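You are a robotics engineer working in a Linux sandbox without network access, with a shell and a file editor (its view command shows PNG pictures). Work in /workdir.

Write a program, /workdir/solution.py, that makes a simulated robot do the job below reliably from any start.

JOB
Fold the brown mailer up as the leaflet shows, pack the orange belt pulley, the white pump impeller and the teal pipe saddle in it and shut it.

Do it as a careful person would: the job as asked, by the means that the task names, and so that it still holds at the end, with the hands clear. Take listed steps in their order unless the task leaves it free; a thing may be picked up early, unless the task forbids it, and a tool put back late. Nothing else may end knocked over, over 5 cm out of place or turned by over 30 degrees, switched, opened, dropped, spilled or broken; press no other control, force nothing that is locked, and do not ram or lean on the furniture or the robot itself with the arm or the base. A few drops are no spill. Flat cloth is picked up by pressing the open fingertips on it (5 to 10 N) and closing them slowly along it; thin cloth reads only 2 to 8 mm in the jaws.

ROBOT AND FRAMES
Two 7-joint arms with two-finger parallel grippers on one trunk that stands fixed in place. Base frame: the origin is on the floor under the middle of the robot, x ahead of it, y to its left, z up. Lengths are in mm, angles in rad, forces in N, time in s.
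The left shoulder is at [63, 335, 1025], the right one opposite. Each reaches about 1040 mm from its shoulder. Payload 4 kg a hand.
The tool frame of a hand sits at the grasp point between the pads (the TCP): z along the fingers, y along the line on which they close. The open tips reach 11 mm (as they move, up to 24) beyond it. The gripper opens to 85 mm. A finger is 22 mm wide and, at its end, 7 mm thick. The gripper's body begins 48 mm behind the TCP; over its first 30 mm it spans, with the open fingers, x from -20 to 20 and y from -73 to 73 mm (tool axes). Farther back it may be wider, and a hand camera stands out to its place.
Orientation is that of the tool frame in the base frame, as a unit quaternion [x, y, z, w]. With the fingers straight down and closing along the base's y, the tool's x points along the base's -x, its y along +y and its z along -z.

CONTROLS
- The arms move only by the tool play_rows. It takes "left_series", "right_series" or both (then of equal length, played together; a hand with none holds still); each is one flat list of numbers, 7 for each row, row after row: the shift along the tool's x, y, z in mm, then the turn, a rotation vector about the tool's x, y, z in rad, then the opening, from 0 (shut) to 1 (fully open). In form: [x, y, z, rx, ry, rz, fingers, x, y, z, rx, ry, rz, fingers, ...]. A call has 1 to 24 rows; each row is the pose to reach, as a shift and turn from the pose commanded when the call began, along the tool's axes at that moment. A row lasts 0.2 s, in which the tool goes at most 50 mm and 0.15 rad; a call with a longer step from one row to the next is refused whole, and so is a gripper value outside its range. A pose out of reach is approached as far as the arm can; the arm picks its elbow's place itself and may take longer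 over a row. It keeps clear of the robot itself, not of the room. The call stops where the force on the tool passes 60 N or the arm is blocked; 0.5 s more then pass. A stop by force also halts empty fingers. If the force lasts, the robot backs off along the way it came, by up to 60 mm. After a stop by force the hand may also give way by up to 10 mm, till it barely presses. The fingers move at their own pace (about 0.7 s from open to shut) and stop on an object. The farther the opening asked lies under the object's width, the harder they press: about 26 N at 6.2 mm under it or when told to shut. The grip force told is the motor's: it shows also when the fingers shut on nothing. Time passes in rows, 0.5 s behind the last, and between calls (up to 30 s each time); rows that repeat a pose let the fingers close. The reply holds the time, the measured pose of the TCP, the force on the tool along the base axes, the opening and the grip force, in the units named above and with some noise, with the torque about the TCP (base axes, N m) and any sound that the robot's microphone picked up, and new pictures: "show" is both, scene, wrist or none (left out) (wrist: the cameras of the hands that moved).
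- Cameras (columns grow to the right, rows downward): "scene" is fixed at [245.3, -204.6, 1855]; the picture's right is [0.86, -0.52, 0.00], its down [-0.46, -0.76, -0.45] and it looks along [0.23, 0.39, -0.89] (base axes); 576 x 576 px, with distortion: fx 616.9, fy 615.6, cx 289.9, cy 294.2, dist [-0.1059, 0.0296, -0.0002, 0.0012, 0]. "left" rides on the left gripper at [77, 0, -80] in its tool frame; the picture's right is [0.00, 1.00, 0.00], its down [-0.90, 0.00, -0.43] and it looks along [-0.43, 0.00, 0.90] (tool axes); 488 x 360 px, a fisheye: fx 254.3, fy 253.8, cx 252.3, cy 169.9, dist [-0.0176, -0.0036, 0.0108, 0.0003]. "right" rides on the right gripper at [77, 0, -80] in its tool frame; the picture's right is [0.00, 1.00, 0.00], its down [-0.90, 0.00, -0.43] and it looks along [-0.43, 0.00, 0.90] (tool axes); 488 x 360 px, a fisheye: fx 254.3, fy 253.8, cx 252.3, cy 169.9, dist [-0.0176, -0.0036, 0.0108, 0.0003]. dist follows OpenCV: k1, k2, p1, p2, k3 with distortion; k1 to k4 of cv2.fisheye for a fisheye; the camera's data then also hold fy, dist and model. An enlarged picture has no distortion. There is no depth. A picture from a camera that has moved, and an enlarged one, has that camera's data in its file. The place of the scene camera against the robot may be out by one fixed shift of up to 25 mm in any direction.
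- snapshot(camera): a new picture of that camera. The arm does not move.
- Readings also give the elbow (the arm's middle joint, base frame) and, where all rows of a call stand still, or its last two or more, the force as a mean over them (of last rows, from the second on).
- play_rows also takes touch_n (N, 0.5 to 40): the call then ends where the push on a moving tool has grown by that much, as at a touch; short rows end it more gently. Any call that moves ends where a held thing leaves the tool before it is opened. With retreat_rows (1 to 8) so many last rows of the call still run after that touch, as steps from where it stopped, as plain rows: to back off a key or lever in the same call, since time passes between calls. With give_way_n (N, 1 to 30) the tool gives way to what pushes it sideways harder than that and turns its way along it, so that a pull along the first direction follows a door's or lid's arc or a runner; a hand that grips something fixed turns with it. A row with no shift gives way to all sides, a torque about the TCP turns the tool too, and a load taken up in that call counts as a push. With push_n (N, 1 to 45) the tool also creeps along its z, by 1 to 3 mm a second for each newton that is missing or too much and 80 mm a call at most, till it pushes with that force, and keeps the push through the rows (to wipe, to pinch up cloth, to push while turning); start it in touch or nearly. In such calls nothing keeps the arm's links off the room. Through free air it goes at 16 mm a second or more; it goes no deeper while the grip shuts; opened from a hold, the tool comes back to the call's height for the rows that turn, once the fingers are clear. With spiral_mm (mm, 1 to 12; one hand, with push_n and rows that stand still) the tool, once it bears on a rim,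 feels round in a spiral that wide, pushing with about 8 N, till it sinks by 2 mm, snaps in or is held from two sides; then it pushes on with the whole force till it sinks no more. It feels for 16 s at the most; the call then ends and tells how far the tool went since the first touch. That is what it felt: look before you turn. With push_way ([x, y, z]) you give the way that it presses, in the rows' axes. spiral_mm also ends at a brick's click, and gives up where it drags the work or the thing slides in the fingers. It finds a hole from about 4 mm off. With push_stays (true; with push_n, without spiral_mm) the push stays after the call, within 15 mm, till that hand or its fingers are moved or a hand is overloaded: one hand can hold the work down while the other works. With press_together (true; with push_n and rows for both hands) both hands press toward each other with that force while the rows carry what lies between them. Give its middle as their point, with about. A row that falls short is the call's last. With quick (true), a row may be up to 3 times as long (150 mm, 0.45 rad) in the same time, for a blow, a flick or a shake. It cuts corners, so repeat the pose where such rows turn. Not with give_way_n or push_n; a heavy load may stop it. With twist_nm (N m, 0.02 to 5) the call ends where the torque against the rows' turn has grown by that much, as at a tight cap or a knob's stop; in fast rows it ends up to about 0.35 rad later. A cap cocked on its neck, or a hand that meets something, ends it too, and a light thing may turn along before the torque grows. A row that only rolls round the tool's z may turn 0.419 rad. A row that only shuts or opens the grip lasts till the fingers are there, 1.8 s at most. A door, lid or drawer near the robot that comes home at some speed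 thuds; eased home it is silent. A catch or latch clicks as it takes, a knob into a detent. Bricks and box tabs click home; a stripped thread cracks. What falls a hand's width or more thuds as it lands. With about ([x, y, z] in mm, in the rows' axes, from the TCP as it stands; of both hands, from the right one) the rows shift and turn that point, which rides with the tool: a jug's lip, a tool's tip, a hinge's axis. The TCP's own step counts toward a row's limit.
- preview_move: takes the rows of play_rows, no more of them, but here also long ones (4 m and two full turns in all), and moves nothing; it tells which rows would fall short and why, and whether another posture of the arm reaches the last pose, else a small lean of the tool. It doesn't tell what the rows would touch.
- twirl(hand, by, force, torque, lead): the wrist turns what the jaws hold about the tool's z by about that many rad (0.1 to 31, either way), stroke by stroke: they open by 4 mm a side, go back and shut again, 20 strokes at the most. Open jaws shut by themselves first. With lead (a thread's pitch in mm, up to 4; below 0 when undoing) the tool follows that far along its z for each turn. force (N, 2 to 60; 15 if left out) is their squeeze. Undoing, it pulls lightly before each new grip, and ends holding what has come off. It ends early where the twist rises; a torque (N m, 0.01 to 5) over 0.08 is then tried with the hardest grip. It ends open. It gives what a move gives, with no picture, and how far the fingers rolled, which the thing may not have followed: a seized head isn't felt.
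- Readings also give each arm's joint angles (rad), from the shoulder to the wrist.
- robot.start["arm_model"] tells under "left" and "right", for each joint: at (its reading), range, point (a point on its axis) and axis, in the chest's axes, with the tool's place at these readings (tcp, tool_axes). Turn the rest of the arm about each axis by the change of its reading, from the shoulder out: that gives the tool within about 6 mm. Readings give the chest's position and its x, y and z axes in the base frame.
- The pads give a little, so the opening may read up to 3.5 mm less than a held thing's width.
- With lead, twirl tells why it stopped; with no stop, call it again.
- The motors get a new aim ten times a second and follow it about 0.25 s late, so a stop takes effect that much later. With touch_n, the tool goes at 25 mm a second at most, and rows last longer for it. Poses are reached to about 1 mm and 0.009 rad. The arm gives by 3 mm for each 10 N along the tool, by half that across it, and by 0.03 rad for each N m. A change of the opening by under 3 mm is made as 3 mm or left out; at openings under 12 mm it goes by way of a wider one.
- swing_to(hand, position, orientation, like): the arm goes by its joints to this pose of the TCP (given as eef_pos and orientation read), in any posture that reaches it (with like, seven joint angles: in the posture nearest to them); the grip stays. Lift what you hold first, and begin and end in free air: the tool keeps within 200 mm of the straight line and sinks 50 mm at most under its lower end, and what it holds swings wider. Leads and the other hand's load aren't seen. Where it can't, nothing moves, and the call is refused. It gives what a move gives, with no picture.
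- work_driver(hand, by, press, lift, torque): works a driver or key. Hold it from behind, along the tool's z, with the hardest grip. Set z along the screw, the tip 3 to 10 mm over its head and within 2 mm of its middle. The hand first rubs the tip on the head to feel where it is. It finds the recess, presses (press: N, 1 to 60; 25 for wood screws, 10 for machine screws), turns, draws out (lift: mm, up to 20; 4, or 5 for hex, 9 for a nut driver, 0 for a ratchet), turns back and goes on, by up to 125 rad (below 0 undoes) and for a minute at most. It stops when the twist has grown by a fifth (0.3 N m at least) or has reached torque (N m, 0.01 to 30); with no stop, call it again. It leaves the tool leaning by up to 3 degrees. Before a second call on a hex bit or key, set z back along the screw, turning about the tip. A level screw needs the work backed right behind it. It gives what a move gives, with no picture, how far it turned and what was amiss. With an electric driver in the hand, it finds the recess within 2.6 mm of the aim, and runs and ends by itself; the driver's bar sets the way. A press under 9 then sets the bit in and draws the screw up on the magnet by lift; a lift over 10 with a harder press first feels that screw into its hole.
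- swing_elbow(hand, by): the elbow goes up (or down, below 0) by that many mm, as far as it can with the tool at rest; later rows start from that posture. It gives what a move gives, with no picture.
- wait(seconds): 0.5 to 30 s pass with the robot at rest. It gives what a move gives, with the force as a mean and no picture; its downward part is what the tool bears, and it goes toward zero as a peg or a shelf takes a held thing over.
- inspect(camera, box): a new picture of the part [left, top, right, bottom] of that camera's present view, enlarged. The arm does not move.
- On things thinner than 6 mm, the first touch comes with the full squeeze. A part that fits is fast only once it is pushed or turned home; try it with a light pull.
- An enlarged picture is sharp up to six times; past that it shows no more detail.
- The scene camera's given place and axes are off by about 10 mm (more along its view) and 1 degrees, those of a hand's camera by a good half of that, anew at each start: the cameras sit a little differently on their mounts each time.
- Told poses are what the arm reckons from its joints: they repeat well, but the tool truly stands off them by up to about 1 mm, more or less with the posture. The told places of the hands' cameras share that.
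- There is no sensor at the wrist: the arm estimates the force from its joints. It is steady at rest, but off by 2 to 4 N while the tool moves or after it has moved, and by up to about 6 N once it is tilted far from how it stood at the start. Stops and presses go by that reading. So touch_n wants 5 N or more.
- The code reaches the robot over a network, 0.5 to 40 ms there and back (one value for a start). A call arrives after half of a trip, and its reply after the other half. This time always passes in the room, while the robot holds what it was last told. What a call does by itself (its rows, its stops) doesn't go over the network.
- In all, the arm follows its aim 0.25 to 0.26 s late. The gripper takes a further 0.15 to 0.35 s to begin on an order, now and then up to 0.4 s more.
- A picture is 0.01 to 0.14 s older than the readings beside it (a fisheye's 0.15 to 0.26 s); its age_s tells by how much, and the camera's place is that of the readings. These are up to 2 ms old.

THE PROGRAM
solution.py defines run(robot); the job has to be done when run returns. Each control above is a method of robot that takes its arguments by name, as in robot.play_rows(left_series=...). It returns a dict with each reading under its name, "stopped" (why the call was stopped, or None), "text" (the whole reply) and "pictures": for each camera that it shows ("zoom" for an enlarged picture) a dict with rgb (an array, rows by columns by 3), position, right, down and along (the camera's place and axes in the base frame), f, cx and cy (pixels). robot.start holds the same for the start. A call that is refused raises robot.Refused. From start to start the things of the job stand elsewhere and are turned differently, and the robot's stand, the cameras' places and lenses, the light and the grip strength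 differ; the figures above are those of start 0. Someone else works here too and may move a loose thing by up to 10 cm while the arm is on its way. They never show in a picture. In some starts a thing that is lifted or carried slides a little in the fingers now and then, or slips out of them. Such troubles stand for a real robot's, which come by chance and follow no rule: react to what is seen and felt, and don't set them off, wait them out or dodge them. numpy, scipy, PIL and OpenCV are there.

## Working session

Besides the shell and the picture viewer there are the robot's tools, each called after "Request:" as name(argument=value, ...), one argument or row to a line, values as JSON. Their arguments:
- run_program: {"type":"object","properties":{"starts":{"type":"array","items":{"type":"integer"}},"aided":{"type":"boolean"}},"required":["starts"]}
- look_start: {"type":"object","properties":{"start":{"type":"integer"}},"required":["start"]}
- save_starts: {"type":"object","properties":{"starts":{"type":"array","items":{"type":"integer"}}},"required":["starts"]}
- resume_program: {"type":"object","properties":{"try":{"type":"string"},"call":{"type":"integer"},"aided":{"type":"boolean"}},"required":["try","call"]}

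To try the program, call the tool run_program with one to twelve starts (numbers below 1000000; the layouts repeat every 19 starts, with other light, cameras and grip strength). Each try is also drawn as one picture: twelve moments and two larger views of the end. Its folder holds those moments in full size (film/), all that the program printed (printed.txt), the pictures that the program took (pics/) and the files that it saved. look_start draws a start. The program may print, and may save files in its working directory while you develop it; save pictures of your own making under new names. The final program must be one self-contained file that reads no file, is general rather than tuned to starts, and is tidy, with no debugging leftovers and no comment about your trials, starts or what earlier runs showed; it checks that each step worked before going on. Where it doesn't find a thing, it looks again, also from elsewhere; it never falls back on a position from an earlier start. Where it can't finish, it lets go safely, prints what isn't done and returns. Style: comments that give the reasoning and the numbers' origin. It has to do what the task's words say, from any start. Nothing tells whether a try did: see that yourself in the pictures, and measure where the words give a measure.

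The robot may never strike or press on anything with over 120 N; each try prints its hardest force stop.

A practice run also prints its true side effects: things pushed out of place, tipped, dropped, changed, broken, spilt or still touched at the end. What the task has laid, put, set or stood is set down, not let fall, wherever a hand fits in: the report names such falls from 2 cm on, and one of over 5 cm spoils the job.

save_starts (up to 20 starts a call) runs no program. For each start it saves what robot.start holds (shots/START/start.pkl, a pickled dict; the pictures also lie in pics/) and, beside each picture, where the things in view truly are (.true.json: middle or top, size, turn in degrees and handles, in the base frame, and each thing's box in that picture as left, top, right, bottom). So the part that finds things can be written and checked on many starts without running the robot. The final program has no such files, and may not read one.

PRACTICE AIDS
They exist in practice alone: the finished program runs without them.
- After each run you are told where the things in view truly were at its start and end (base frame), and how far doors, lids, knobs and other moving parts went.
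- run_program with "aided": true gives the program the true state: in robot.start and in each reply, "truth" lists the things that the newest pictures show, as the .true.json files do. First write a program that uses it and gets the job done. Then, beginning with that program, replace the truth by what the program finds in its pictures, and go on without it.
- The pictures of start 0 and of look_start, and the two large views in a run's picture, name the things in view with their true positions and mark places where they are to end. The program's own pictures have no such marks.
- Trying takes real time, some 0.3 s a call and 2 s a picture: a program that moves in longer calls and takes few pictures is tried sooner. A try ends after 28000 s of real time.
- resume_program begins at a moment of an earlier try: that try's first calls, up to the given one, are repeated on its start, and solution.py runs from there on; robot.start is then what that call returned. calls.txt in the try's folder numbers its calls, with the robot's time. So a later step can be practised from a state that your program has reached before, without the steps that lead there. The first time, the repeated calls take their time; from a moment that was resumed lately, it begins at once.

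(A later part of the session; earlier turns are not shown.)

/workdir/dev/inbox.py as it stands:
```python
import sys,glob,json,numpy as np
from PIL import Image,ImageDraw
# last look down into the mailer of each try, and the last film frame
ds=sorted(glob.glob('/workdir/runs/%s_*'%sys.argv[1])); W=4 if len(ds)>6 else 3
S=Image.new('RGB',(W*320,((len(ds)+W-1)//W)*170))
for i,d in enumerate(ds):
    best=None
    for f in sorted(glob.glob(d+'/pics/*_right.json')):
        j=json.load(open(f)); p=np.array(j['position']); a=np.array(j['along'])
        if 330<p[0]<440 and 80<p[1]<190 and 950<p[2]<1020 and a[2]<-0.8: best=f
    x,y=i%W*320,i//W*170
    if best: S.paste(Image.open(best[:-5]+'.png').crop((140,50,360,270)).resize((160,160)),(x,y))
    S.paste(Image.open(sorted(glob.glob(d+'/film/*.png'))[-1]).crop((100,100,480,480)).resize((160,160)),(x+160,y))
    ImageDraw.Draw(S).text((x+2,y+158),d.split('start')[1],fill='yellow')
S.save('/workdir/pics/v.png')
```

Request:
run_program(
  starts=[230776,377401,308606,507938,86158,111205,430843],
)

```text
start 230776: the program ran to its end; ended at 848 s after 399 calls; force stops 0; side effects: none; picture: runs/115_start230776/film.png
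truly, at the start (base frame, mm): brown mailer middle [477.0, 189.0, 741.0], turned -72.0 degrees; orange belt pulley middle [555.0, -273.0, 752.0], turned -44.0 degrees; brown mailer inside top [481.0, 190.0, 743.0], turned -72.0 degrees; white pump impeller middle [604.0, -223.0, 752.0], turned -44.0 degrees; teal pipe saddle middle [652.0, -173.0, 752.0], turned -44.0 degrees; brown mailer back wall middle [559.0, 216.0, 741.0], turned to -0.0 degrees (shut 90.0, open 0.0); brown mailer left back ear middle [523.0, 317.0, 741.0], turned to 0.0 degrees (shut 90.0, open 0.0); brown mailer left outer wall middle [439.0, 305.0, 741.0], turned to -0.0 degrees (shut 90.0, open 0.0); brown mailer lid middle [638.0, 242.0, 741.0], turned to -0.0 degrees (shut 90.0, open 0.0); brown mailer left lid wing middle [605.0, 339.0, 741.0], turned to 0.0 degrees (shut 90.0, open 0.0); brown mailer left wall top middle [427.0, 340.0, 741.0], turned to -0.0 degrees (shut 90.0, open 0.0); grey order tray middle [604.0, -223.0, 744.0], turned -44.0 degrees; brown mailer front wall middle [396.0, 162.0, 741.0], turned to 0.0 degrees (shut 90.0, open 0.0); brown mailer left front ear middle [364.0, 264.0, 741.0], turned to -0.0 degrees (shut 90.0, open 0.0); brown mailer right back ear middle [591.0, 113.0, 741.0], turned to 0.0 degrees (shut 90.0, open 0.0); brown mailer left inner wall middle [415.0, 375.0, 741.0], turned to -0.0 degrees (shut 90.0, open 0.0)
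truly, at the end (base frame, mm): brown mailer middle [482.0, 108.0, 741.0], turned -91.0 degrees; orange belt pulley middle [495.0, 66.0, 751.0], turned 5.0 degrees; teal pipe saddle middle [456.0, 109.0, 751.0], turned 88.0 degrees; grey order tray middle [604.0, -223.0, 744.0], turned -44.0 degrees; brown mailer right wall top middle [480.0, 23.0, 810.0], turned to 90.3 degrees (shut 90.0, open 0.0); brown mailer left wall top middle [485.0, 193.0, 809.0], turned to 92.6 degrees (shut 90.0, open 0.0); brown mailer right outer wall middle [480.0, 19.0, 776.0], turned to 89.6 degrees (shut 90.0, open 0.0); brown mailer left outer wall middle [485.0, 196.0, 776.0], turned to 89.6 degrees (shut 90.0, open 0.0); brown mailer right lid wing middle [482.0, 31.0, 782.0], turned to 89.6 degrees (shut 90.0, open 0.0); brown mailer left lid wing middle [486.0, 185.0, 782.0], turned to 90.2 degrees (shut 90.0, open 0.0); brown mailer right inner wall middle [480.0, 27.0, 776.0], turned to 89.1 degrees (shut 90.0, open 0.0); brown mailer left inner wall middle [485.0, 189.0, 776.0], turned to 86.8 degrees (shut 90.0, open 0.0); blue cloth middle [764.0, 615.0, 763.0], its own corners [[687.0, 638.0, 741.0], [694.0, 526.0, 747.0], [841.0, 649.0, 741.0], [748.0, 676.0, 758.0]], 21% lying open
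truly, parts that move: brown mailer back wall turns from 90 (shut) to 0 (open) degrees: -0 at the start, -1.3 to 154.6 on the way, 91.1 at the end; brown mailer left back ear turns from 90 (shut) to 0 (open) degrees: 0 at the start, -51.9 to 155.2 on the way, 89.5 at the end; brown mailer left outer wall turns from 90 (shut) to 0 (open) degrees: -0 at the start, -0 to 90.4 on the way, 89.6 at the end; brown mailer lid turns from 90 (shut) to 0 (open) degrees: -0 at the start, -31.9 to 91.5 on the way, 91.4 at the end; brown mailer left lid wing turns from 90 (shut) to 0 (open) degrees: 0 at the start, 0 to 153.7 on the way, 90.2 at the end; brown mailer left wall top turns from 90 (shut) to 0 (open) degrees: -0 at the start, -0 to 99.5 on the way, 92.6 at the end; brown mailer front wall turns from 90 (shut) to 0 (open) degrees: 0 at the start, -16.4 to 91.1 on the way, 89.3 at the end; brown mailer left front ear turns from 90 (shut) to 0 (open) degrees: -0 at the start, -0 to 157.2 on the way, 89.4 at the end
The mailer is folded, packed and shut.

start 377401: the program ran to its end; ended at 855 s after 399 calls; force stops 0; side effects: none; picture: runs/115_start377401/film.png
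truly, at the start (base frame, mm): brown mailer middle [456.0, 70.0, 741.0], turned -50.0 degrees; orange belt pulley middle [583.0, -349.0, 752.0], turned -7.0 degrees; brown mailer inside top [459.0, 73.0, 743.0], turned -50.0 degrees; white pump impeller middle [592.0, -279.0, 752.0], turned -7.0 degrees; teal pipe saddle middle [601.0, -210.0, 752.0], turned -7.0 degrees; grey order tray middle [592.0, -279.0, 744.0], turned -7.0 degrees; brown mailer back wall middle [521.0, 126.0, 741.0], turned to -0.0 degrees (shut 90.0, open 0.0); brown mailer left outer wall middle [377.0, 164.0, 741.0], turned to -0.0 degrees (shut 90.0, open 0.0); brown mailer left back ear middle [451.0, 207.0, 741.0], turned to 0.0 degrees (shut 90.0, open 0.0); brown mailer left wall top middle [353.0, 193.0, 741.0], turned to -0.0 degrees (shut 90.0, open 0.0); brown mailer front wall middle [391.0, 16.0, 741.0], turned to 0.0 degrees (shut 90.0, open 0.0); brown mailer left front ear middle [322.0, 99.0, 741.0], turned to -0.0 degrees (shut 90.0, open 0.0); brown mailer left inner wall middle [329.0, 221.0, 741.0], turned to -0.0 degrees (shut 90.0, open 0.0); brown mailer lid middle [585.0, 180.0, 741.0], turned to -0.0 degrees (shut 90.0, open 0.0); brown mailer left lid wing middle [519.0, 257.0, 741.0], turned to 0.0 degrees (shut 90.0, open 0.0); brown mailer right back ear middle [589.0, 42.0, 741.0], turned to 0.0 degrees (shut 90.0, open 0.0)
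truly, at the end (base frame, mm): brown mailer middle [484.0, 119.0, 741.0], turned -90.0 degrees; orange belt pulley middle [499.0, 76.0, 751.0], turned 48.0 degrees; brown mailer inside top [488.0, 119.0, 743.0], turned -90.0 degrees; teal pipe saddle middle [456.0, 118.0, 751.0], turned 90.0 degrees; grey order tray middle [592.0, -279.0, 744.0], turned -7.0 degrees; brown mailer left wall top middle [484.0, 204.0, 809.0], turned to 93.1 degrees (shut 90.0, open 0.0); brown mailer right wall top middle [484.0, 33.0, 809.0], turned to 90.6 degrees (shut 90.0, open 0.0); blue cloth middle [714.0, 565.0, 763.0], its own corners [[637.0, 589.0, 741.0], [644.0, 476.0, 747.0], [791.0, 599.0, 741.0], [698.0, 627.0, 758.0]], 21% lying open; brown mailer left outer wall middle [484.0, 207.0, 776.0], turned to 89.6 degrees (shut 90.0, open 0.0); brown mailer left lid wing middle [485.0, 196.0, 784.0], turned to 89.1 degrees (shut 90.0, open 0.0); brown mailer right outer wall middle [484.0, 30.0, 776.0], turned to 89.6 degrees (shut 90.0, open 0.0); brown mailer left inner wall middle [484.0, 200.0, 776.0], turned to 86.3 degrees (shut 90.0, open 0.0); brown mailer right lid wing middle [485.0, 41.0, 784.0], turned to 89.1 degrees (shut 90.0, open 0.0); brown mailer right front ear middle [455.0, 33.0, 774.0], turned to 89.4 degrees (shut 90.0, open 0.0); brown mailer right inner wall middle [484.0, 37.0, 776.0], turned to 88.8 degrees (shut 90.0, open 0.0)
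truly, parts that move: brown mailer back wall turns from 90 (shut) to 0 (open) degrees: -0 at the start, -0 to 153.6 on the way, 91.1 at the end; brown mailer left outer wall turns from 90 (shut) to 0 (open) degrees: -0 at the start, -0 to 90.4 on the way, 89.6 at the end; brown mailer left back ear turns from 90 (shut) to 0 (open) degrees: 0 at the start, -48.4 to 153.8 on the way, 89.5 at the end; brown mailer left wall top turns from 90 (shut) to 0 (open) degrees: -0 at the start, -0 to 98.5 on the way, 93.1 at the end; brown mailer front wall turns from 90 (shut) to 0 (open) degrees: 0 at the start, -16.9 to 91 on the way, 89.2 at the end; brown mailer left front ear turns from 90 (shut) to 0 (open) degrees: -0 at the start, -0 to 158.7 on the way, 89.5 at the end; brown mailer left inner wall turns from 90 (shut) to 0 (open) degrees: -0 at the start, -0 to 110.3 on the way, 86.3 at the end; brown mailer lid turns from 90 (shut) to 0 (open) degrees: -0 at the start, -30.4 to 89.5 on the way, 89.3 at the end
The mailer is folded, packed and shut.

start 308606: the program ran to its end; ended at 853 s after 391 calls; force stops 0; side effects: none; picture: runs/115_start308606/film.png
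truly, at the start (base frame, mm): brown mailer middle [390.0, 113.0, 741.0], turned -48.0 degrees; orange belt pulley middle [398.0, -281.0, 752.0], turned 48.0 degrees; brown mailer inside top [393.0, 116.0, 743.0], turned -48.0 degrees; white pump impeller middle [346.0, -234.0, 752.0], turned 48.0 degrees; teal pipe saddle middle [295.0, -187.0, 752.0], turned 48.0 degrees; brown mailer right back ear middle [525.0, 90.0, 741.0], turned to 0.0 degrees (shut 90.0, open 0.0); brown mailer right outer wall middle [472.0, 22.0, 741.0], turned to -0.0 degrees (shut 90.0, open 0.0); brown mailer right lid wing middle [584.0, 151.0, 741.0], turned to 0.0 degrees (shut 90.0, open 0.0); brown mailer right wall top middle [498.0, -5.0, 741.0], turned to -0.0 degrees (shut 90.0, open 0.0); brown mailer right inner wall middle [522.0, -32.0, 741.0], turned to -0.0 degrees (shut 90.0, open 0.0); brown mailer back wall middle [453.0, 171.0, 741.0], turned to -0.0 degrees (shut 90.0, open 0.0); brown mailer lid middle [515.0, 227.0, 741.0], turned to -0.0 degrees (shut 90.0, open 0.0); brown mailer right front ear middle [400.0, -23.0, 741.0], turned to -0.0 degrees (shut 90.0, open 0.0); grey order tray middle [346.0, -234.0, 744.0], turned 48.0 degrees; brown mailer tuck flap middle [575.0, 281.0, 741.0], turned to -0.0 degrees (shut 90.0, open 0.0); brown mailer front wall middle [327.0, 55.0, 741.0], turned to 0.0 degrees (shut 90.0, open 0.0)
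truly, at the end (base frame, mm): brown mailer middle [483.0, 108.0, 741.0], turned -91.0 degrees; orange belt pulley middle [498.0, 69.0, 751.0], turned 106.0 degrees; brown mailer inside top [487.0, 108.0, 743.0], turned -91.0 degrees; teal pipe saddle middle [457.0, 109.0, 751.0], turned 89.0 degrees; blue cloth middle [614.0, 565.0, 763.0], its own corners [[537.0, 589.0, 741.0], [544.0, 476.0, 747.0], [691.0, 599.0, 741.0], [598.0, 627.0, 758.0]], 21% lying open; grey order tray middle [346.0, -234.0, 744.0], turned 48.0 degrees; brown mailer right wall top middle [482.0, 23.0, 810.0], turned to 89.7 degrees (shut 90.0, open 0.0); brown mailer left wall top middle [484.0, 194.0, 809.0], turned to 92.7 degrees (shut 90.0, open 0.0); brown mailer right outer wall middle [482.0, 20.0, 776.0], turned to 89.6 degrees (shut 90.0, open 0.0); brown mailer left outer wall middle [484.0, 197.0, 776.0], turned to 89.6 degrees (shut 90.0, open 0.0); brown mailer right lid wing middle [484.0, 32.0, 783.0], turned to 90.4 degrees (shut 90.0, open 0.0); brown mailer right front ear middle [453.0, 24.0, 774.0], turned to 89.5 degrees (shut 90.0, open 0.0); brown mailer left lid wing middle [487.0, 186.0, 783.0], turned to 89.2 degrees (shut 90.0, open 0.0); brown mailer right inner wall middle [482.0, 27.0, 776.0], turned to 89.7 degrees (shut 90.0, open 0.0); brown mailer left inner wall middle [484.0, 190.0, 776.0], turned to 86.7 degrees (shut 90.0, open 0.0)
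truly, parts that move: brown mailer right back ear turns from 90 (shut) to 0 (open) degrees: 0 at the start, -46.3 to 158 on the way, 89.4 at the end; brown mailer right outer wall turns from 90 (shut) to 0 (open) degrees: -0 at the start, -0.2 to 90.4 on the way, 89.6 at the end; brown mailer right lid wing turns from 90 (shut) to 0 (open) degrees: 0 at the start, -11.8 to 154 on the way, 90.4 at the end; brown mailer right wall top turns from 90 (shut) to 0 (open) degrees: -0 at the start, -0 to 97.5 on the way, 89.7 at the end; brown mailer right inner wall turns from 90 (shut) to 0 (open) degrees: -0 at the start, -0 to 109.4 on the way, 89.7 at the end; brown mailer back wall turns from 90 (shut) to 0 (open) degrees: -0 at the start, -0 to 153.1 on the way, 90.7 at the end; brown mailer lid turns from 90 (shut) to 0 (open) degrees: -0 at the start, -29.4 to 91.5 on the way, 91.4 at the end; brown mailer right front ear turns from 90 (shut) to 0 (open) degrees: -0 at the start, -0 to 156.6 on the way, 89.5 at the end
The mailer is folded, packed and shut.

start 507938: the program ran to its end; ended at 858 s after 403 calls; force stops 0; side effects: none; picture: runs/115_start507938/film.png
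truly, at the start (base frame, mm): brown mailer middle [450.0, 6.0, 741.0], turned -118.0 degrees; orange belt pulley middle [615.0, -310.0, 752.0], turned 89.0 degrees; brown mailer inside top [453.0, 4.0, 743.0], turned -118.0 degrees; white pump impeller middle [545.0, -309.0, 752.0], turned 89.0 degrees; teal pipe saddle middle [475.0, -307.0, 752.0], turned 89.0 degrees; brown mailer left outer wall middle [507.0, 114.0, 741.0], turned to -0.0 degrees (shut 90.0, open 0.0); brown mailer front wall middle [374.0, 46.0, 741.0], turned to 0.0 degrees (shut 90.0, open 0.0); brown mailer left front ear middle [426.0, 141.0, 741.0], turned to -0.0 degrees (shut 90.0, open 0.0); brown mailer back wall middle [525.0, -34.0, 741.0], turned to -0.0 degrees (shut 90.0, open 0.0); brown mailer left wall top middle [524.0, 147.0, 741.0], turned to -0.0 degrees (shut 90.0, open 0.0); brown mailer left back ear middle [574.0, 62.0, 741.0], turned to 0.0 degrees (shut 90.0, open 0.0); brown mailer left inner wall middle [541.0, 180.0, 741.0], turned to -0.0 degrees (shut 90.0, open 0.0); brown mailer right front ear middle [325.0, -50.0, 741.0], turned to -0.0 degrees (shut 90.0, open 0.0); brown mailer right outer wall middle [392.0, -102.0, 741.0], turned to -0.0 degrees (shut 90.0, open 0.0); grey order tray middle [545.0, -309.0, 744.0], turned 89.0 degrees; brown mailer right back ear middle [474.0, -128.0, 741.0], turned to 0.0 degrees (shut 90.0, open 0.0)
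truly, at the end (base frame, mm): brown mailer middle [482.0, 119.0, 741.0], turned -92.0 degrees; orange belt pulley middle [496.0, 77.0, 751.0], turned 142.0 degrees; brown mailer inside top [486.0, 119.0, 743.0], turned -92.0 degrees; teal pipe saddle middle [467.0, 120.0, 751.0], turned -92.0 degrees; grey order tray middle [545.0, -309.0, 744.0], turned 89.0 degrees; blue cloth middle [664.0, 515.0, 763.0], its own corners [[587.0, 539.0, 741.0], [594.0, 426.0, 747.0], [741.0, 549.0, 741.0], [648.0, 577.0, 758.0]], 21% lying open; brown mailer right wall top middle [479.0, 34.0, 810.0], turned to 89.9 degrees (shut 90.0, open 0.0); brown mailer left wall top middle [485.0, 204.0, 809.0], turned to 93.0 degrees (shut 90.0, open 0.0); brown mailer right outer wall middle [478.0, 30.0, 776.0], turned to 89.6 degrees (shut 90.0, open 0.0); brown mailer left outer wall middle [485.0, 207.0, 776.0], turned to 89.6 degrees (shut 90.0, open 0.0); brown mailer right lid wing middle [481.0, 42.0, 782.0], turned to 89.8 degrees (shut 90.0, open 0.0); brown mailer left lid wing middle [487.0, 196.0, 782.0], turned to 89.3 degrees (shut 90.0, open 0.0); brown mailer right inner wall middle [479.0, 38.0, 776.0], turned to 89.5 degrees (shut 90.0, open 0.0); brown mailer left inner wall middle [485.0, 200.0, 776.0], turned to 86.4 degrees (shut 90.0, open 0.0)
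truly, parts that move: brown mailer left outer wall turns from 90 (shut) to 0 (open) degrees: -0 at the start, -0 to 90.4 on the way, 89.6 at the end; brown mailer front wall turns from 90 (shut) to 0 (open) degrees: 0 at the start, -16.8 to 91.3 on the way, 89.3 at the end; brown mailer left front ear turns from 90 (shut) to 0 (open) degrees: -0 at the start, -0 to 154.2 on the way, 89.4 at the end; brown mailer back wall turns from 90 (shut) to 0 (open) degrees: -0 at the start, -0 to 152.9 on the way, 91.1 at the end; brown mailer left wall top turns from 90 (shut) to 0 (open) degrees: -0 at the start, -0 to 99.1 on the way, 93 at the end; brown mailer left back ear turns from 90 (shut) to 0 (open) degrees: 0 at the start, -45.3 to 159.5 on the way, 89.5 at the end; brown mailer left inner wall turns from 90 (shut) to 0 (open) degrees: -0 at the start, -0 to 107.6 on the way, 86.4 at the end; brown mailer right front ear turns from 90 (shut) to 0 (open) degrees: -0 at the start, -0 to 159.9 on the way, 89.4 at the end
The mailer is folded, packed and shut.

start 86158: the program ran to its end; ended at 869 s after 410 calls; force stops 0; side effects: none; picture: runs/115_start86158/film.png
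truly, at the start (base frame, mm): brown mailer middle [453.0, 98.0, 741.0], turned -48.0 degrees; orange belt pulley middle [599.0, -322.0, 752.0], turned 25.0 degrees; brown mailer inside top [456.0, 101.0, 743.0], turned -48.0 degrees; white pump impeller middle [570.0, -259.0, 752.0], turned 25.0 degrees; teal pipe saddle middle [541.0, -196.0, 752.0], turned 25.0 degrees; brown mailer back wall middle [517.0, 155.0, 741.0], turned to -0.0 degrees (shut 90.0, open 0.0); grey order tray middle [570.0, -259.0, 744.0], turned 25.0 degrees; brown mailer right back ear middle [587.0, 74.0, 741.0], turned to 0.0 degrees (shut 90.0, open 0.0); brown mailer lid middle [580.0, 211.0, 741.0], turned to -0.0 degrees (shut 90.0, open 0.0); brown mailer right outer wall middle [534.0, 7.0, 741.0], turned to -0.0 degrees (shut 90.0, open 0.0); brown mailer right lid wing middle [647.0, 134.0, 741.0], turned to 0.0 degrees (shut 90.0, open 0.0); brown mailer right wall top middle [559.0, -21.0, 741.0], turned to -0.0 degrees (shut 90.0, open 0.0); brown mailer left back ear middle [444.0, 235.0, 741.0], turned to 0.0 degrees (shut 90.0, open 0.0); brown mailer front wall middle [389.0, 42.0, 741.0], turned to 0.0 degrees (shut 90.0, open 0.0); brown mailer left lid wing middle [512.0, 287.0, 741.0], turned to 0.0 degrees (shut 90.0, open 0.0); brown mailer right front ear middle [462.0, -38.0, 741.0], turned to -0.0 degrees (shut 90.0, open 0.0)
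truly, at the end (base frame, mm): brown mailer middle [482.0, 106.0, 741.0], turned -90.0 degrees; orange belt pulley middle [494.0, 63.0, 751.0], turned 78.0 degrees; brown mailer inside top [486.0, 106.0, 743.0], turned -90.0 degrees; teal pipe saddle middle [454.0, 106.0, 751.0], turned 90.0 degrees; grey order tray middle [570.0, -259.0, 744.0], turned 25.0 degrees; blue cloth middle [664.0, 565.0, 763.0], its own corners [[587.0, 589.0, 741.0], [594.0, 476.0, 747.0], [741.0, 599.0, 741.0], [648.0, 627.0, 758.0]], 21% lying open; brown mailer left wall top middle [483.0, 191.0, 809.0], turned to 93.6 degrees (shut 90.0, open 0.0); brown mailer right wall top middle [482.0, 21.0, 809.0], turned to 91.0 degrees (shut 90.0, open 0.0); brown mailer left outer wall middle [483.0, 195.0, 776.0], turned to 89.6 degrees (shut 90.0, open 0.0); brown mailer right outer wall middle [482.0, 18.0, 776.0], turned to 89.6 degrees (shut 90.0, open 0.0); brown mailer left lid wing middle [485.0, 183.0, 782.0], turned to 89.2 degrees (shut 90.0, open 0.0); brown mailer right lid wing middle [484.0, 29.0, 782.0], turned to 89.1 degrees (shut 90.0, open 0.0); brown mailer left inner wall middle [483.0, 188.0, 776.0], turned to 85.8 degrees (shut 90.0, open 0.0); brown mailer right inner wall middle [482.0, 25.0, 776.0], turned to 88.4 degrees (shut 90.0, open 0.0)
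truly, parts that move: brown mailer back wall turns from 90 (shut) to 0 (open) degrees: -0 at the start, -0 to 153.8 on the way, 91.1 at the end; brown mailer right back ear turns from 90 (shut) to 0 (open) degrees: 0 at the start, -48.7 to 154.2 on the way, 89.4 at the end; brown mailer lid turns from 90 (shut) to 0 (open) degrees: -0 at the start, -30.6 to 91.5 on the way, 91.4 at the end; brown mailer right outer wall turns from 90 (shut) to 0 (open) degrees: -0 at the start, -0.3 to 90.4 on the way, 89.6 at the end; brown mailer right lid wing turns from 90 (shut) to 0 (open) degrees: 0 at the start, -11.3 to 150.6 on the way, 89.1 at the end; brown mailer right wall top turns from 90 (shut) to 0 (open) degrees: -0 at the start, -0 to 98.1 on the way, 91 at the end; brown mailer left back ear turns from 90 (shut) to 0 (open) degrees: 0 at the start, -48.7 to 152.9 on the way, 89.5 at the end; brown mailer front wall turns from 90 (shut) to 0 (open) degrees: 0 at the start, -17.3 to 91.1 on the way, 89.3 at the end
The mailer is folded, packed and shut.

start 111205: the program ran to its end; ended at 843 s after 392 calls; force stops 0; side effects: none; picture: runs/115_start111205/film.png
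truly, at the start (base frame, mm): brown mailer middle [423.0, 126.0, 741.0], turned -130.0 degrees; orange belt pulley middle [446.0, -186.0, 752.0], turned -90.0 degrees; brown mailer inside top [426.0, 124.0, 743.0], turned -130.0 degrees; white pump impeller middle [516.0, -186.0, 752.0], turned -90.0 degrees; teal pipe saddle middle [585.0, -185.0, 752.0], turned -90.0 degrees; brown mailer front wall middle [357.0, 181.0, 741.0], turned to 0.0 degrees (shut 90.0, open 0.0); brown mailer left front ear middle [427.0, 263.0, 741.0], turned to -0.0 degrees (shut 90.0, open 0.0); brown mailer left outer wall middle [501.0, 220.0, 741.0], turned to -0.0 degrees (shut 90.0, open 0.0); grey order tray middle [516.0, -186.0, 744.0], turned -90.0 degrees; brown mailer left wall top middle [525.0, 249.0, 741.0], turned to -0.0 degrees (shut 90.0, open 0.0); brown mailer right lid wing middle [487.0, -60.0, 741.0], turned to 0.0 degrees (shut 90.0, open 0.0); brown mailer back wall middle [489.0, 71.0, 741.0], turned to -0.0 degrees (shut 90.0, open 0.0); brown mailer left back ear middle [556.0, 155.0, 741.0], turned to 0.0 degrees (shut 90.0, open 0.0); brown mailer left inner wall middle [548.0, 277.0, 741.0], turned to -0.0 degrees (shut 90.0, open 0.0); brown mailer right front ear middle [289.0, 97.0, 741.0], turned to -0.0 degrees (shut 90.0, open 0.0); brown mailer right back ear middle [419.0, -10.0, 741.0], turned to 0.0 degrees (shut 90.0, open 0.0)
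truly, at the end (base frame, mm): brown mailer middle [485.0, 112.0, 741.0], turned -93.0 degrees; orange belt pulley middle [498.0, 70.0, 751.0], turned -71.0 degrees; brown mailer inside top [489.0, 112.0, 743.0], turned -93.0 degrees; teal pipe saddle middle [460.0, 116.0, 751.0], turned 86.0 degrees; grey order tray middle [516.0, -186.0, 744.0], turned -90.0 degrees; blue cloth middle [613.0, 615.0, 763.0], its own corners [[537.0, 639.0, 741.0], [544.0, 526.0, 747.0], [691.0, 649.0, 741.0], [598.0, 677.0, 758.0]], 21% lying open; brown mailer right wall top middle [480.0, 27.0, 810.0], turned to 89.8 degrees (shut 90.0, open 0.0); brown mailer left wall top middle [490.0, 197.0, 809.0], turned to 93.0 degrees (shut 90.0, open 0.0); brown mailer right outer wall middle [479.0, 24.0, 776.0], turned to 89.6 degrees (shut 90.0, open 0.0); brown mailer left outer wall middle [490.0, 201.0, 776.0], turned to 89.6 degrees (shut 90.0, open 0.0); brown mailer right lid wing middle [482.0, 35.0, 782.0], turned to 89.1 degrees (shut 90.0, open 0.0); brown mailer right inner wall middle [480.0, 31.0, 776.0], turned to 89.6 degrees (shut 90.0, open 0.0); brown mailer left lid wing middle [491.0, 189.0, 782.0], turned to 90.8 degrees (shut 90.0, open 0.0); brown mailer left inner wall middle [490.0, 193.0, 776.0], turned to 86.4 degrees (shut 90.0, open 0.0)
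truly, parts that move: brown mailer front wall turns from 90 (shut) to 0 (open) degrees: 0 at the start, -17.7 to 90 on the way, 89.3 at the end; brown mailer left front ear turns from 90 (shut) to 0 (open) degrees: -0 at the start, -0 to 161.4 on the way, 89.7 at the end; brown mailer left outer wall turns from 90 (shut) to 0 (open) degrees: -0 at the start, -0 to 90.4 on the way, 89.6 at the end; brown mailer left wall top turns from 90 (shut) to 0 (open) degrees: -0 at the start, -0 to 98.1 on the way, 93 at the end; brown mailer right lid wing turns from 90 (shut) to 0 (open) degrees: 0 at the start, -10.3 to 152.8 on the way, 89.1 at the end; brown mailer back wall turns from 90 (shut) to 0 (open) degrees: -0 at the start, -0 to 152.6 on the way, 91 at the end; brown mailer left back ear turns from 90 (shut) to 0 (open) degrees: 0 at the start, -44.5 to 156.6 on the way, 89.5 at the end; brown mailer left inner wall turns from 90 (shut) to 0 (open) degrees: -0 at the start, -0 to 106.6 on the way, 86.4 at the end
The mailer is folded, packed and shut.

start 430843: the program ran to its end; ended at 851 s after 393 calls; force stops 0; side effects: none; picture: runs/115_start430843/film.png
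truly, at the start (base frame, mm): brown mailer middle [419.0, 194.0, 741.0], turned -153.0 degrees; orange belt pulley middle [502.0, -338.0, 752.0], turned -11.0 degrees; brown mailer inside top [421.0, 190.0, 743.0], turned -153.0 degrees; white pump impeller middle [516.0, -270.0, 752.0], turned -11.0 degrees; teal pipe saddle middle [530.0, -202.0, 752.0], turned -11.0 degrees; brown mailer left back ear middle [553.0, 167.0, 741.0], turned to 0.0 degrees (shut 90.0, open 0.0); brown mailer back wall middle [458.0, 117.0, 741.0], turned to -0.0 degrees (shut 90.0, open 0.0); brown mailer left lid wing middle [586.0, 89.0, 741.0], turned to 0.0 degrees (shut 90.0, open 0.0); brown mailer lid middle [495.0, 42.0, 741.0], turned to -0.0 degrees (shut 90.0, open 0.0); brown mailer left outer wall middle [528.0, 249.0, 741.0], turned to -0.0 degrees (shut 90.0, open 0.0); brown mailer left wall top middle [562.0, 266.0, 741.0], turned to -0.0 degrees (shut 90.0, open 0.0); grey order tray middle [516.0, -270.0, 744.0], turned -11.0 degrees; brown mailer left inner wall middle [594.0, 282.0, 741.0], turned to -0.0 degrees (shut 90.0, open 0.0); brown mailer tuck flap middle [531.0, -29.0, 741.0], turned to -0.0 degrees (shut 90.0, open 0.0); brown mailer right back ear middle [361.0, 70.0, 741.0], turned to 0.0 degrees (shut 90.0, open 0.0); brown mailer left front ear middle [477.0, 317.0, 741.0], turned to -0.0 degrees (shut 90.0, open 0.0)
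truly, at the end (base frame, mm): brown mailer middle [482.0, 109.0, 741.0], turned -90.0 degrees; orange belt pulley middle [496.0, 66.0, 751.0], turned 45.0 degrees; brown mailer inside top [486.0, 109.0, 743.0], turned -90.0 degrees; teal pipe saddle middle [455.0, 109.0, 751.0], turned 89.0 degrees; grey order tray middle [516.0, -270.0, 744.0], turned -11.0 degrees; blue cloth middle [664.0, 565.0, 763.0], its own corners [[587.0, 589.0, 741.0], [594.0, 476.0, 747.0], [741.0, 599.0, 741.0], [648.0, 627.0, 758.0]], 21% lying open; brown mailer right wall top middle [482.0, 23.0, 809.0], turned to 91.3 degrees (shut 90.0, open 0.0); brown mailer left wall top middle [483.0, 194.0, 809.0], turned to 93.3 degrees (shut 90.0, open 0.0); brown mailer right outer wall middle [482.0, 20.0, 776.0], turned to 89.6 degrees (shut 90.0, open 0.0); brown mailer right lid wing middle [484.0, 31.0, 782.0], turned to 89.1 degrees (shut 90.0, open 0.0); brown mailer left outer wall middle [483.0, 197.0, 776.0], turned to 89.6 degrees (shut 90.0, open 0.0); brown mailer right inner wall middle [482.0, 27.0, 776.0], turned to 88.1 degrees (shut 90.0, open 0.0); brown mailer left lid wing middle [485.0, 186.0, 782.0], turned to 89.2 degrees (shut 90.0, open 0.0); brown mailer left inner wall middle [483.0, 190.0, 776.0], turned to 86.1 degrees (shut 90.0, open 0.0); brown mailer lid middle [483.0, 109.0, 807.0], turned to 91.4 degrees (shut 90.0, open 0.0)
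truly, parts that move: brown mailer left back ear turns from 90 (shut) to 0 (open) degrees: 0 at the start, -49.4 to 158.1 on the way, 89.5 at the end; brown mailer back wall turns from 90 (shut) to 0 (open) degrees: -0 at the start, -0 to 153.9 on the way, 91.1 at the end; brown mailer left lid wing turns from 90 (shut) to 0 (open) degrees: 0 at the start, 0 to 151.7 on the way, 89.2 at the end; brown mailer lid turns from 90 (shut) to 0 (open) degrees: -0 at the start, -30.8 to 91.5 on the way, 91.4 at the end; brown mailer left outer wall turns from 90 (shut) to 0 (open) degrees: -0 at the start, -0 to 90.4 on the way, 89.6 at the end; brown mailer left wall top turns from 90 (shut) to 0 (open) degrees: -0 at the start, -0 to 99.2 on the way, 93.3 at the end; brown mailer left inner wall turns from 90 (shut) to 0 (open) degrees: -0 at the start, -0 to 109.3 on the way, 86.1 at the end; brown mailer tuck flap turns from 90 (shut) to 0 (open) degrees: -0 at the start, -2 to 123.5 on the way, 88.2 at the end
The mailer is folded, packed and shut.
```

```bash
cd /workdir && python3 dev/inbox.py 115 && ls -la pics/v.png && for d in runs/115_start*; do echo "== $d"; cat $d/printed.txt | head -20; done; md5sum solution.py
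```

```text
-rw-r--r-- 1 agent agent 394996 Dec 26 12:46 pics/v.png
== runs/115_start111205
The mailer is folded, packed and shut.
== runs/115_start230776
The mailer is folded, packed and shut.
== runs/115_start308606
The mailer is folded, packed and shut.
== runs/115_start377401
The mailer is folded, packed and shut.
== runs/115_start430843
The mailer is folded, packed and shut.
== runs/115_start507938
The mailer is folded, packed and shut.
== runs/115_start86158
The mailer is folded, packed and shut.
302e23338722522c75a243a4b9ad6360  solution.py
```

View /workdir/pics/v.png

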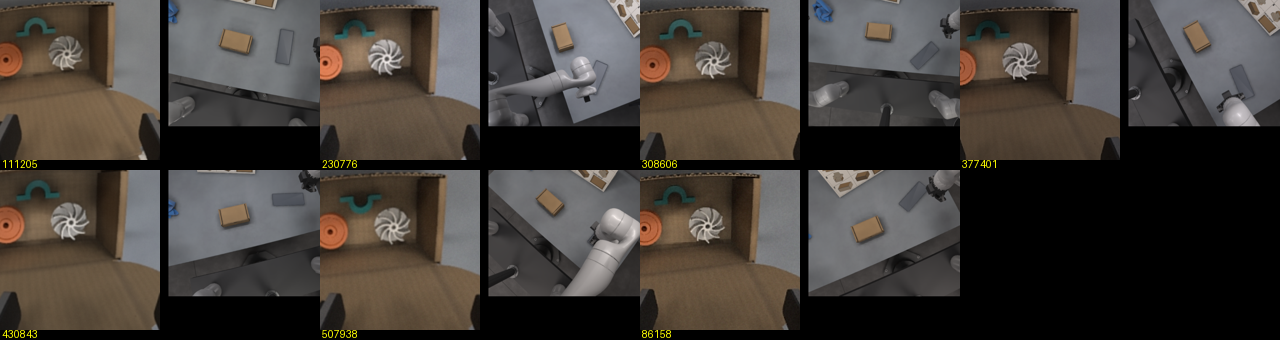

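View /workdir/runs/115_start430843/film.png

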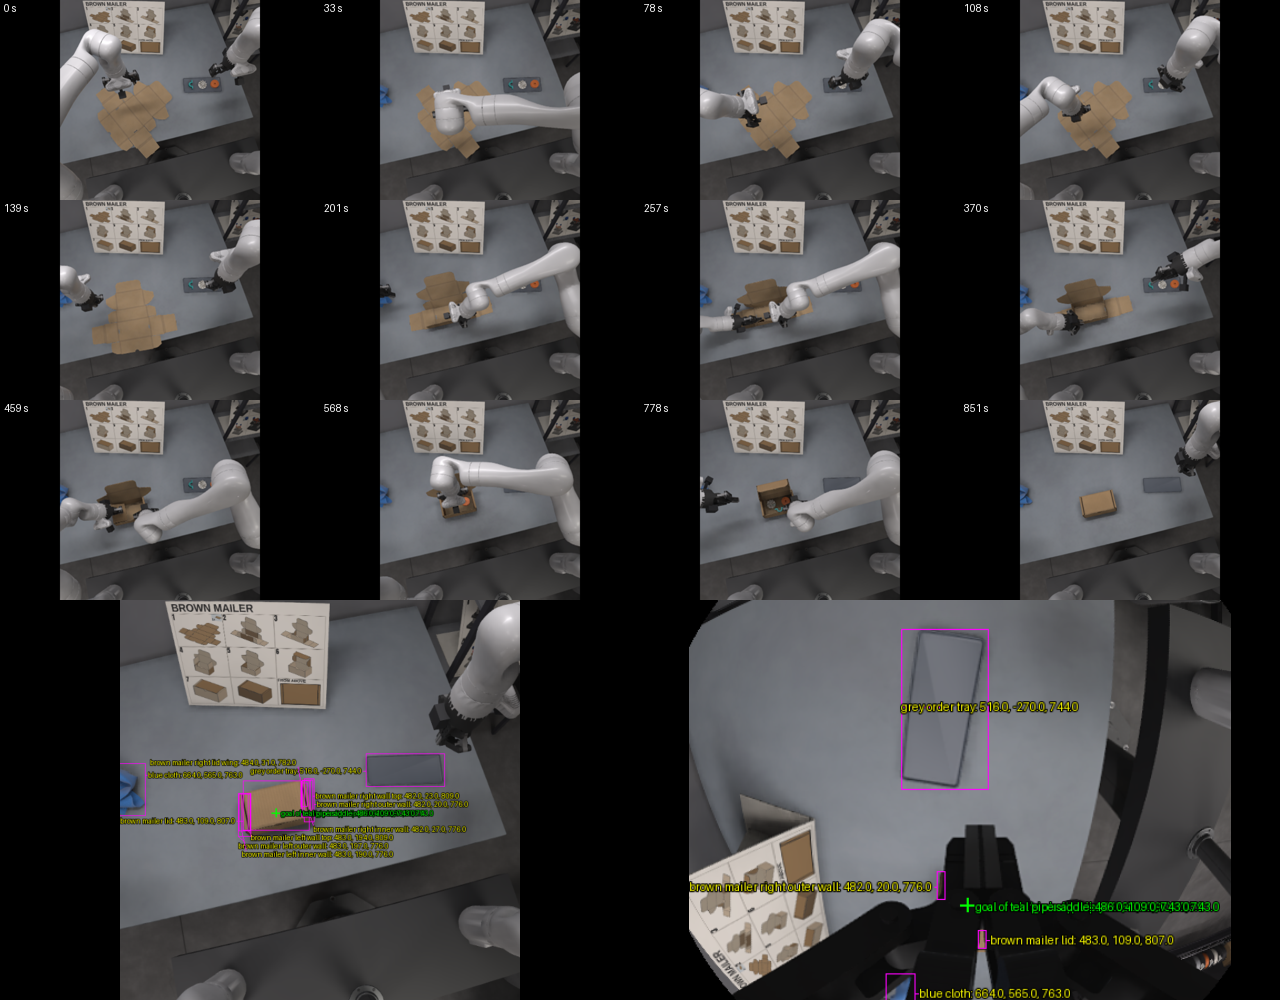

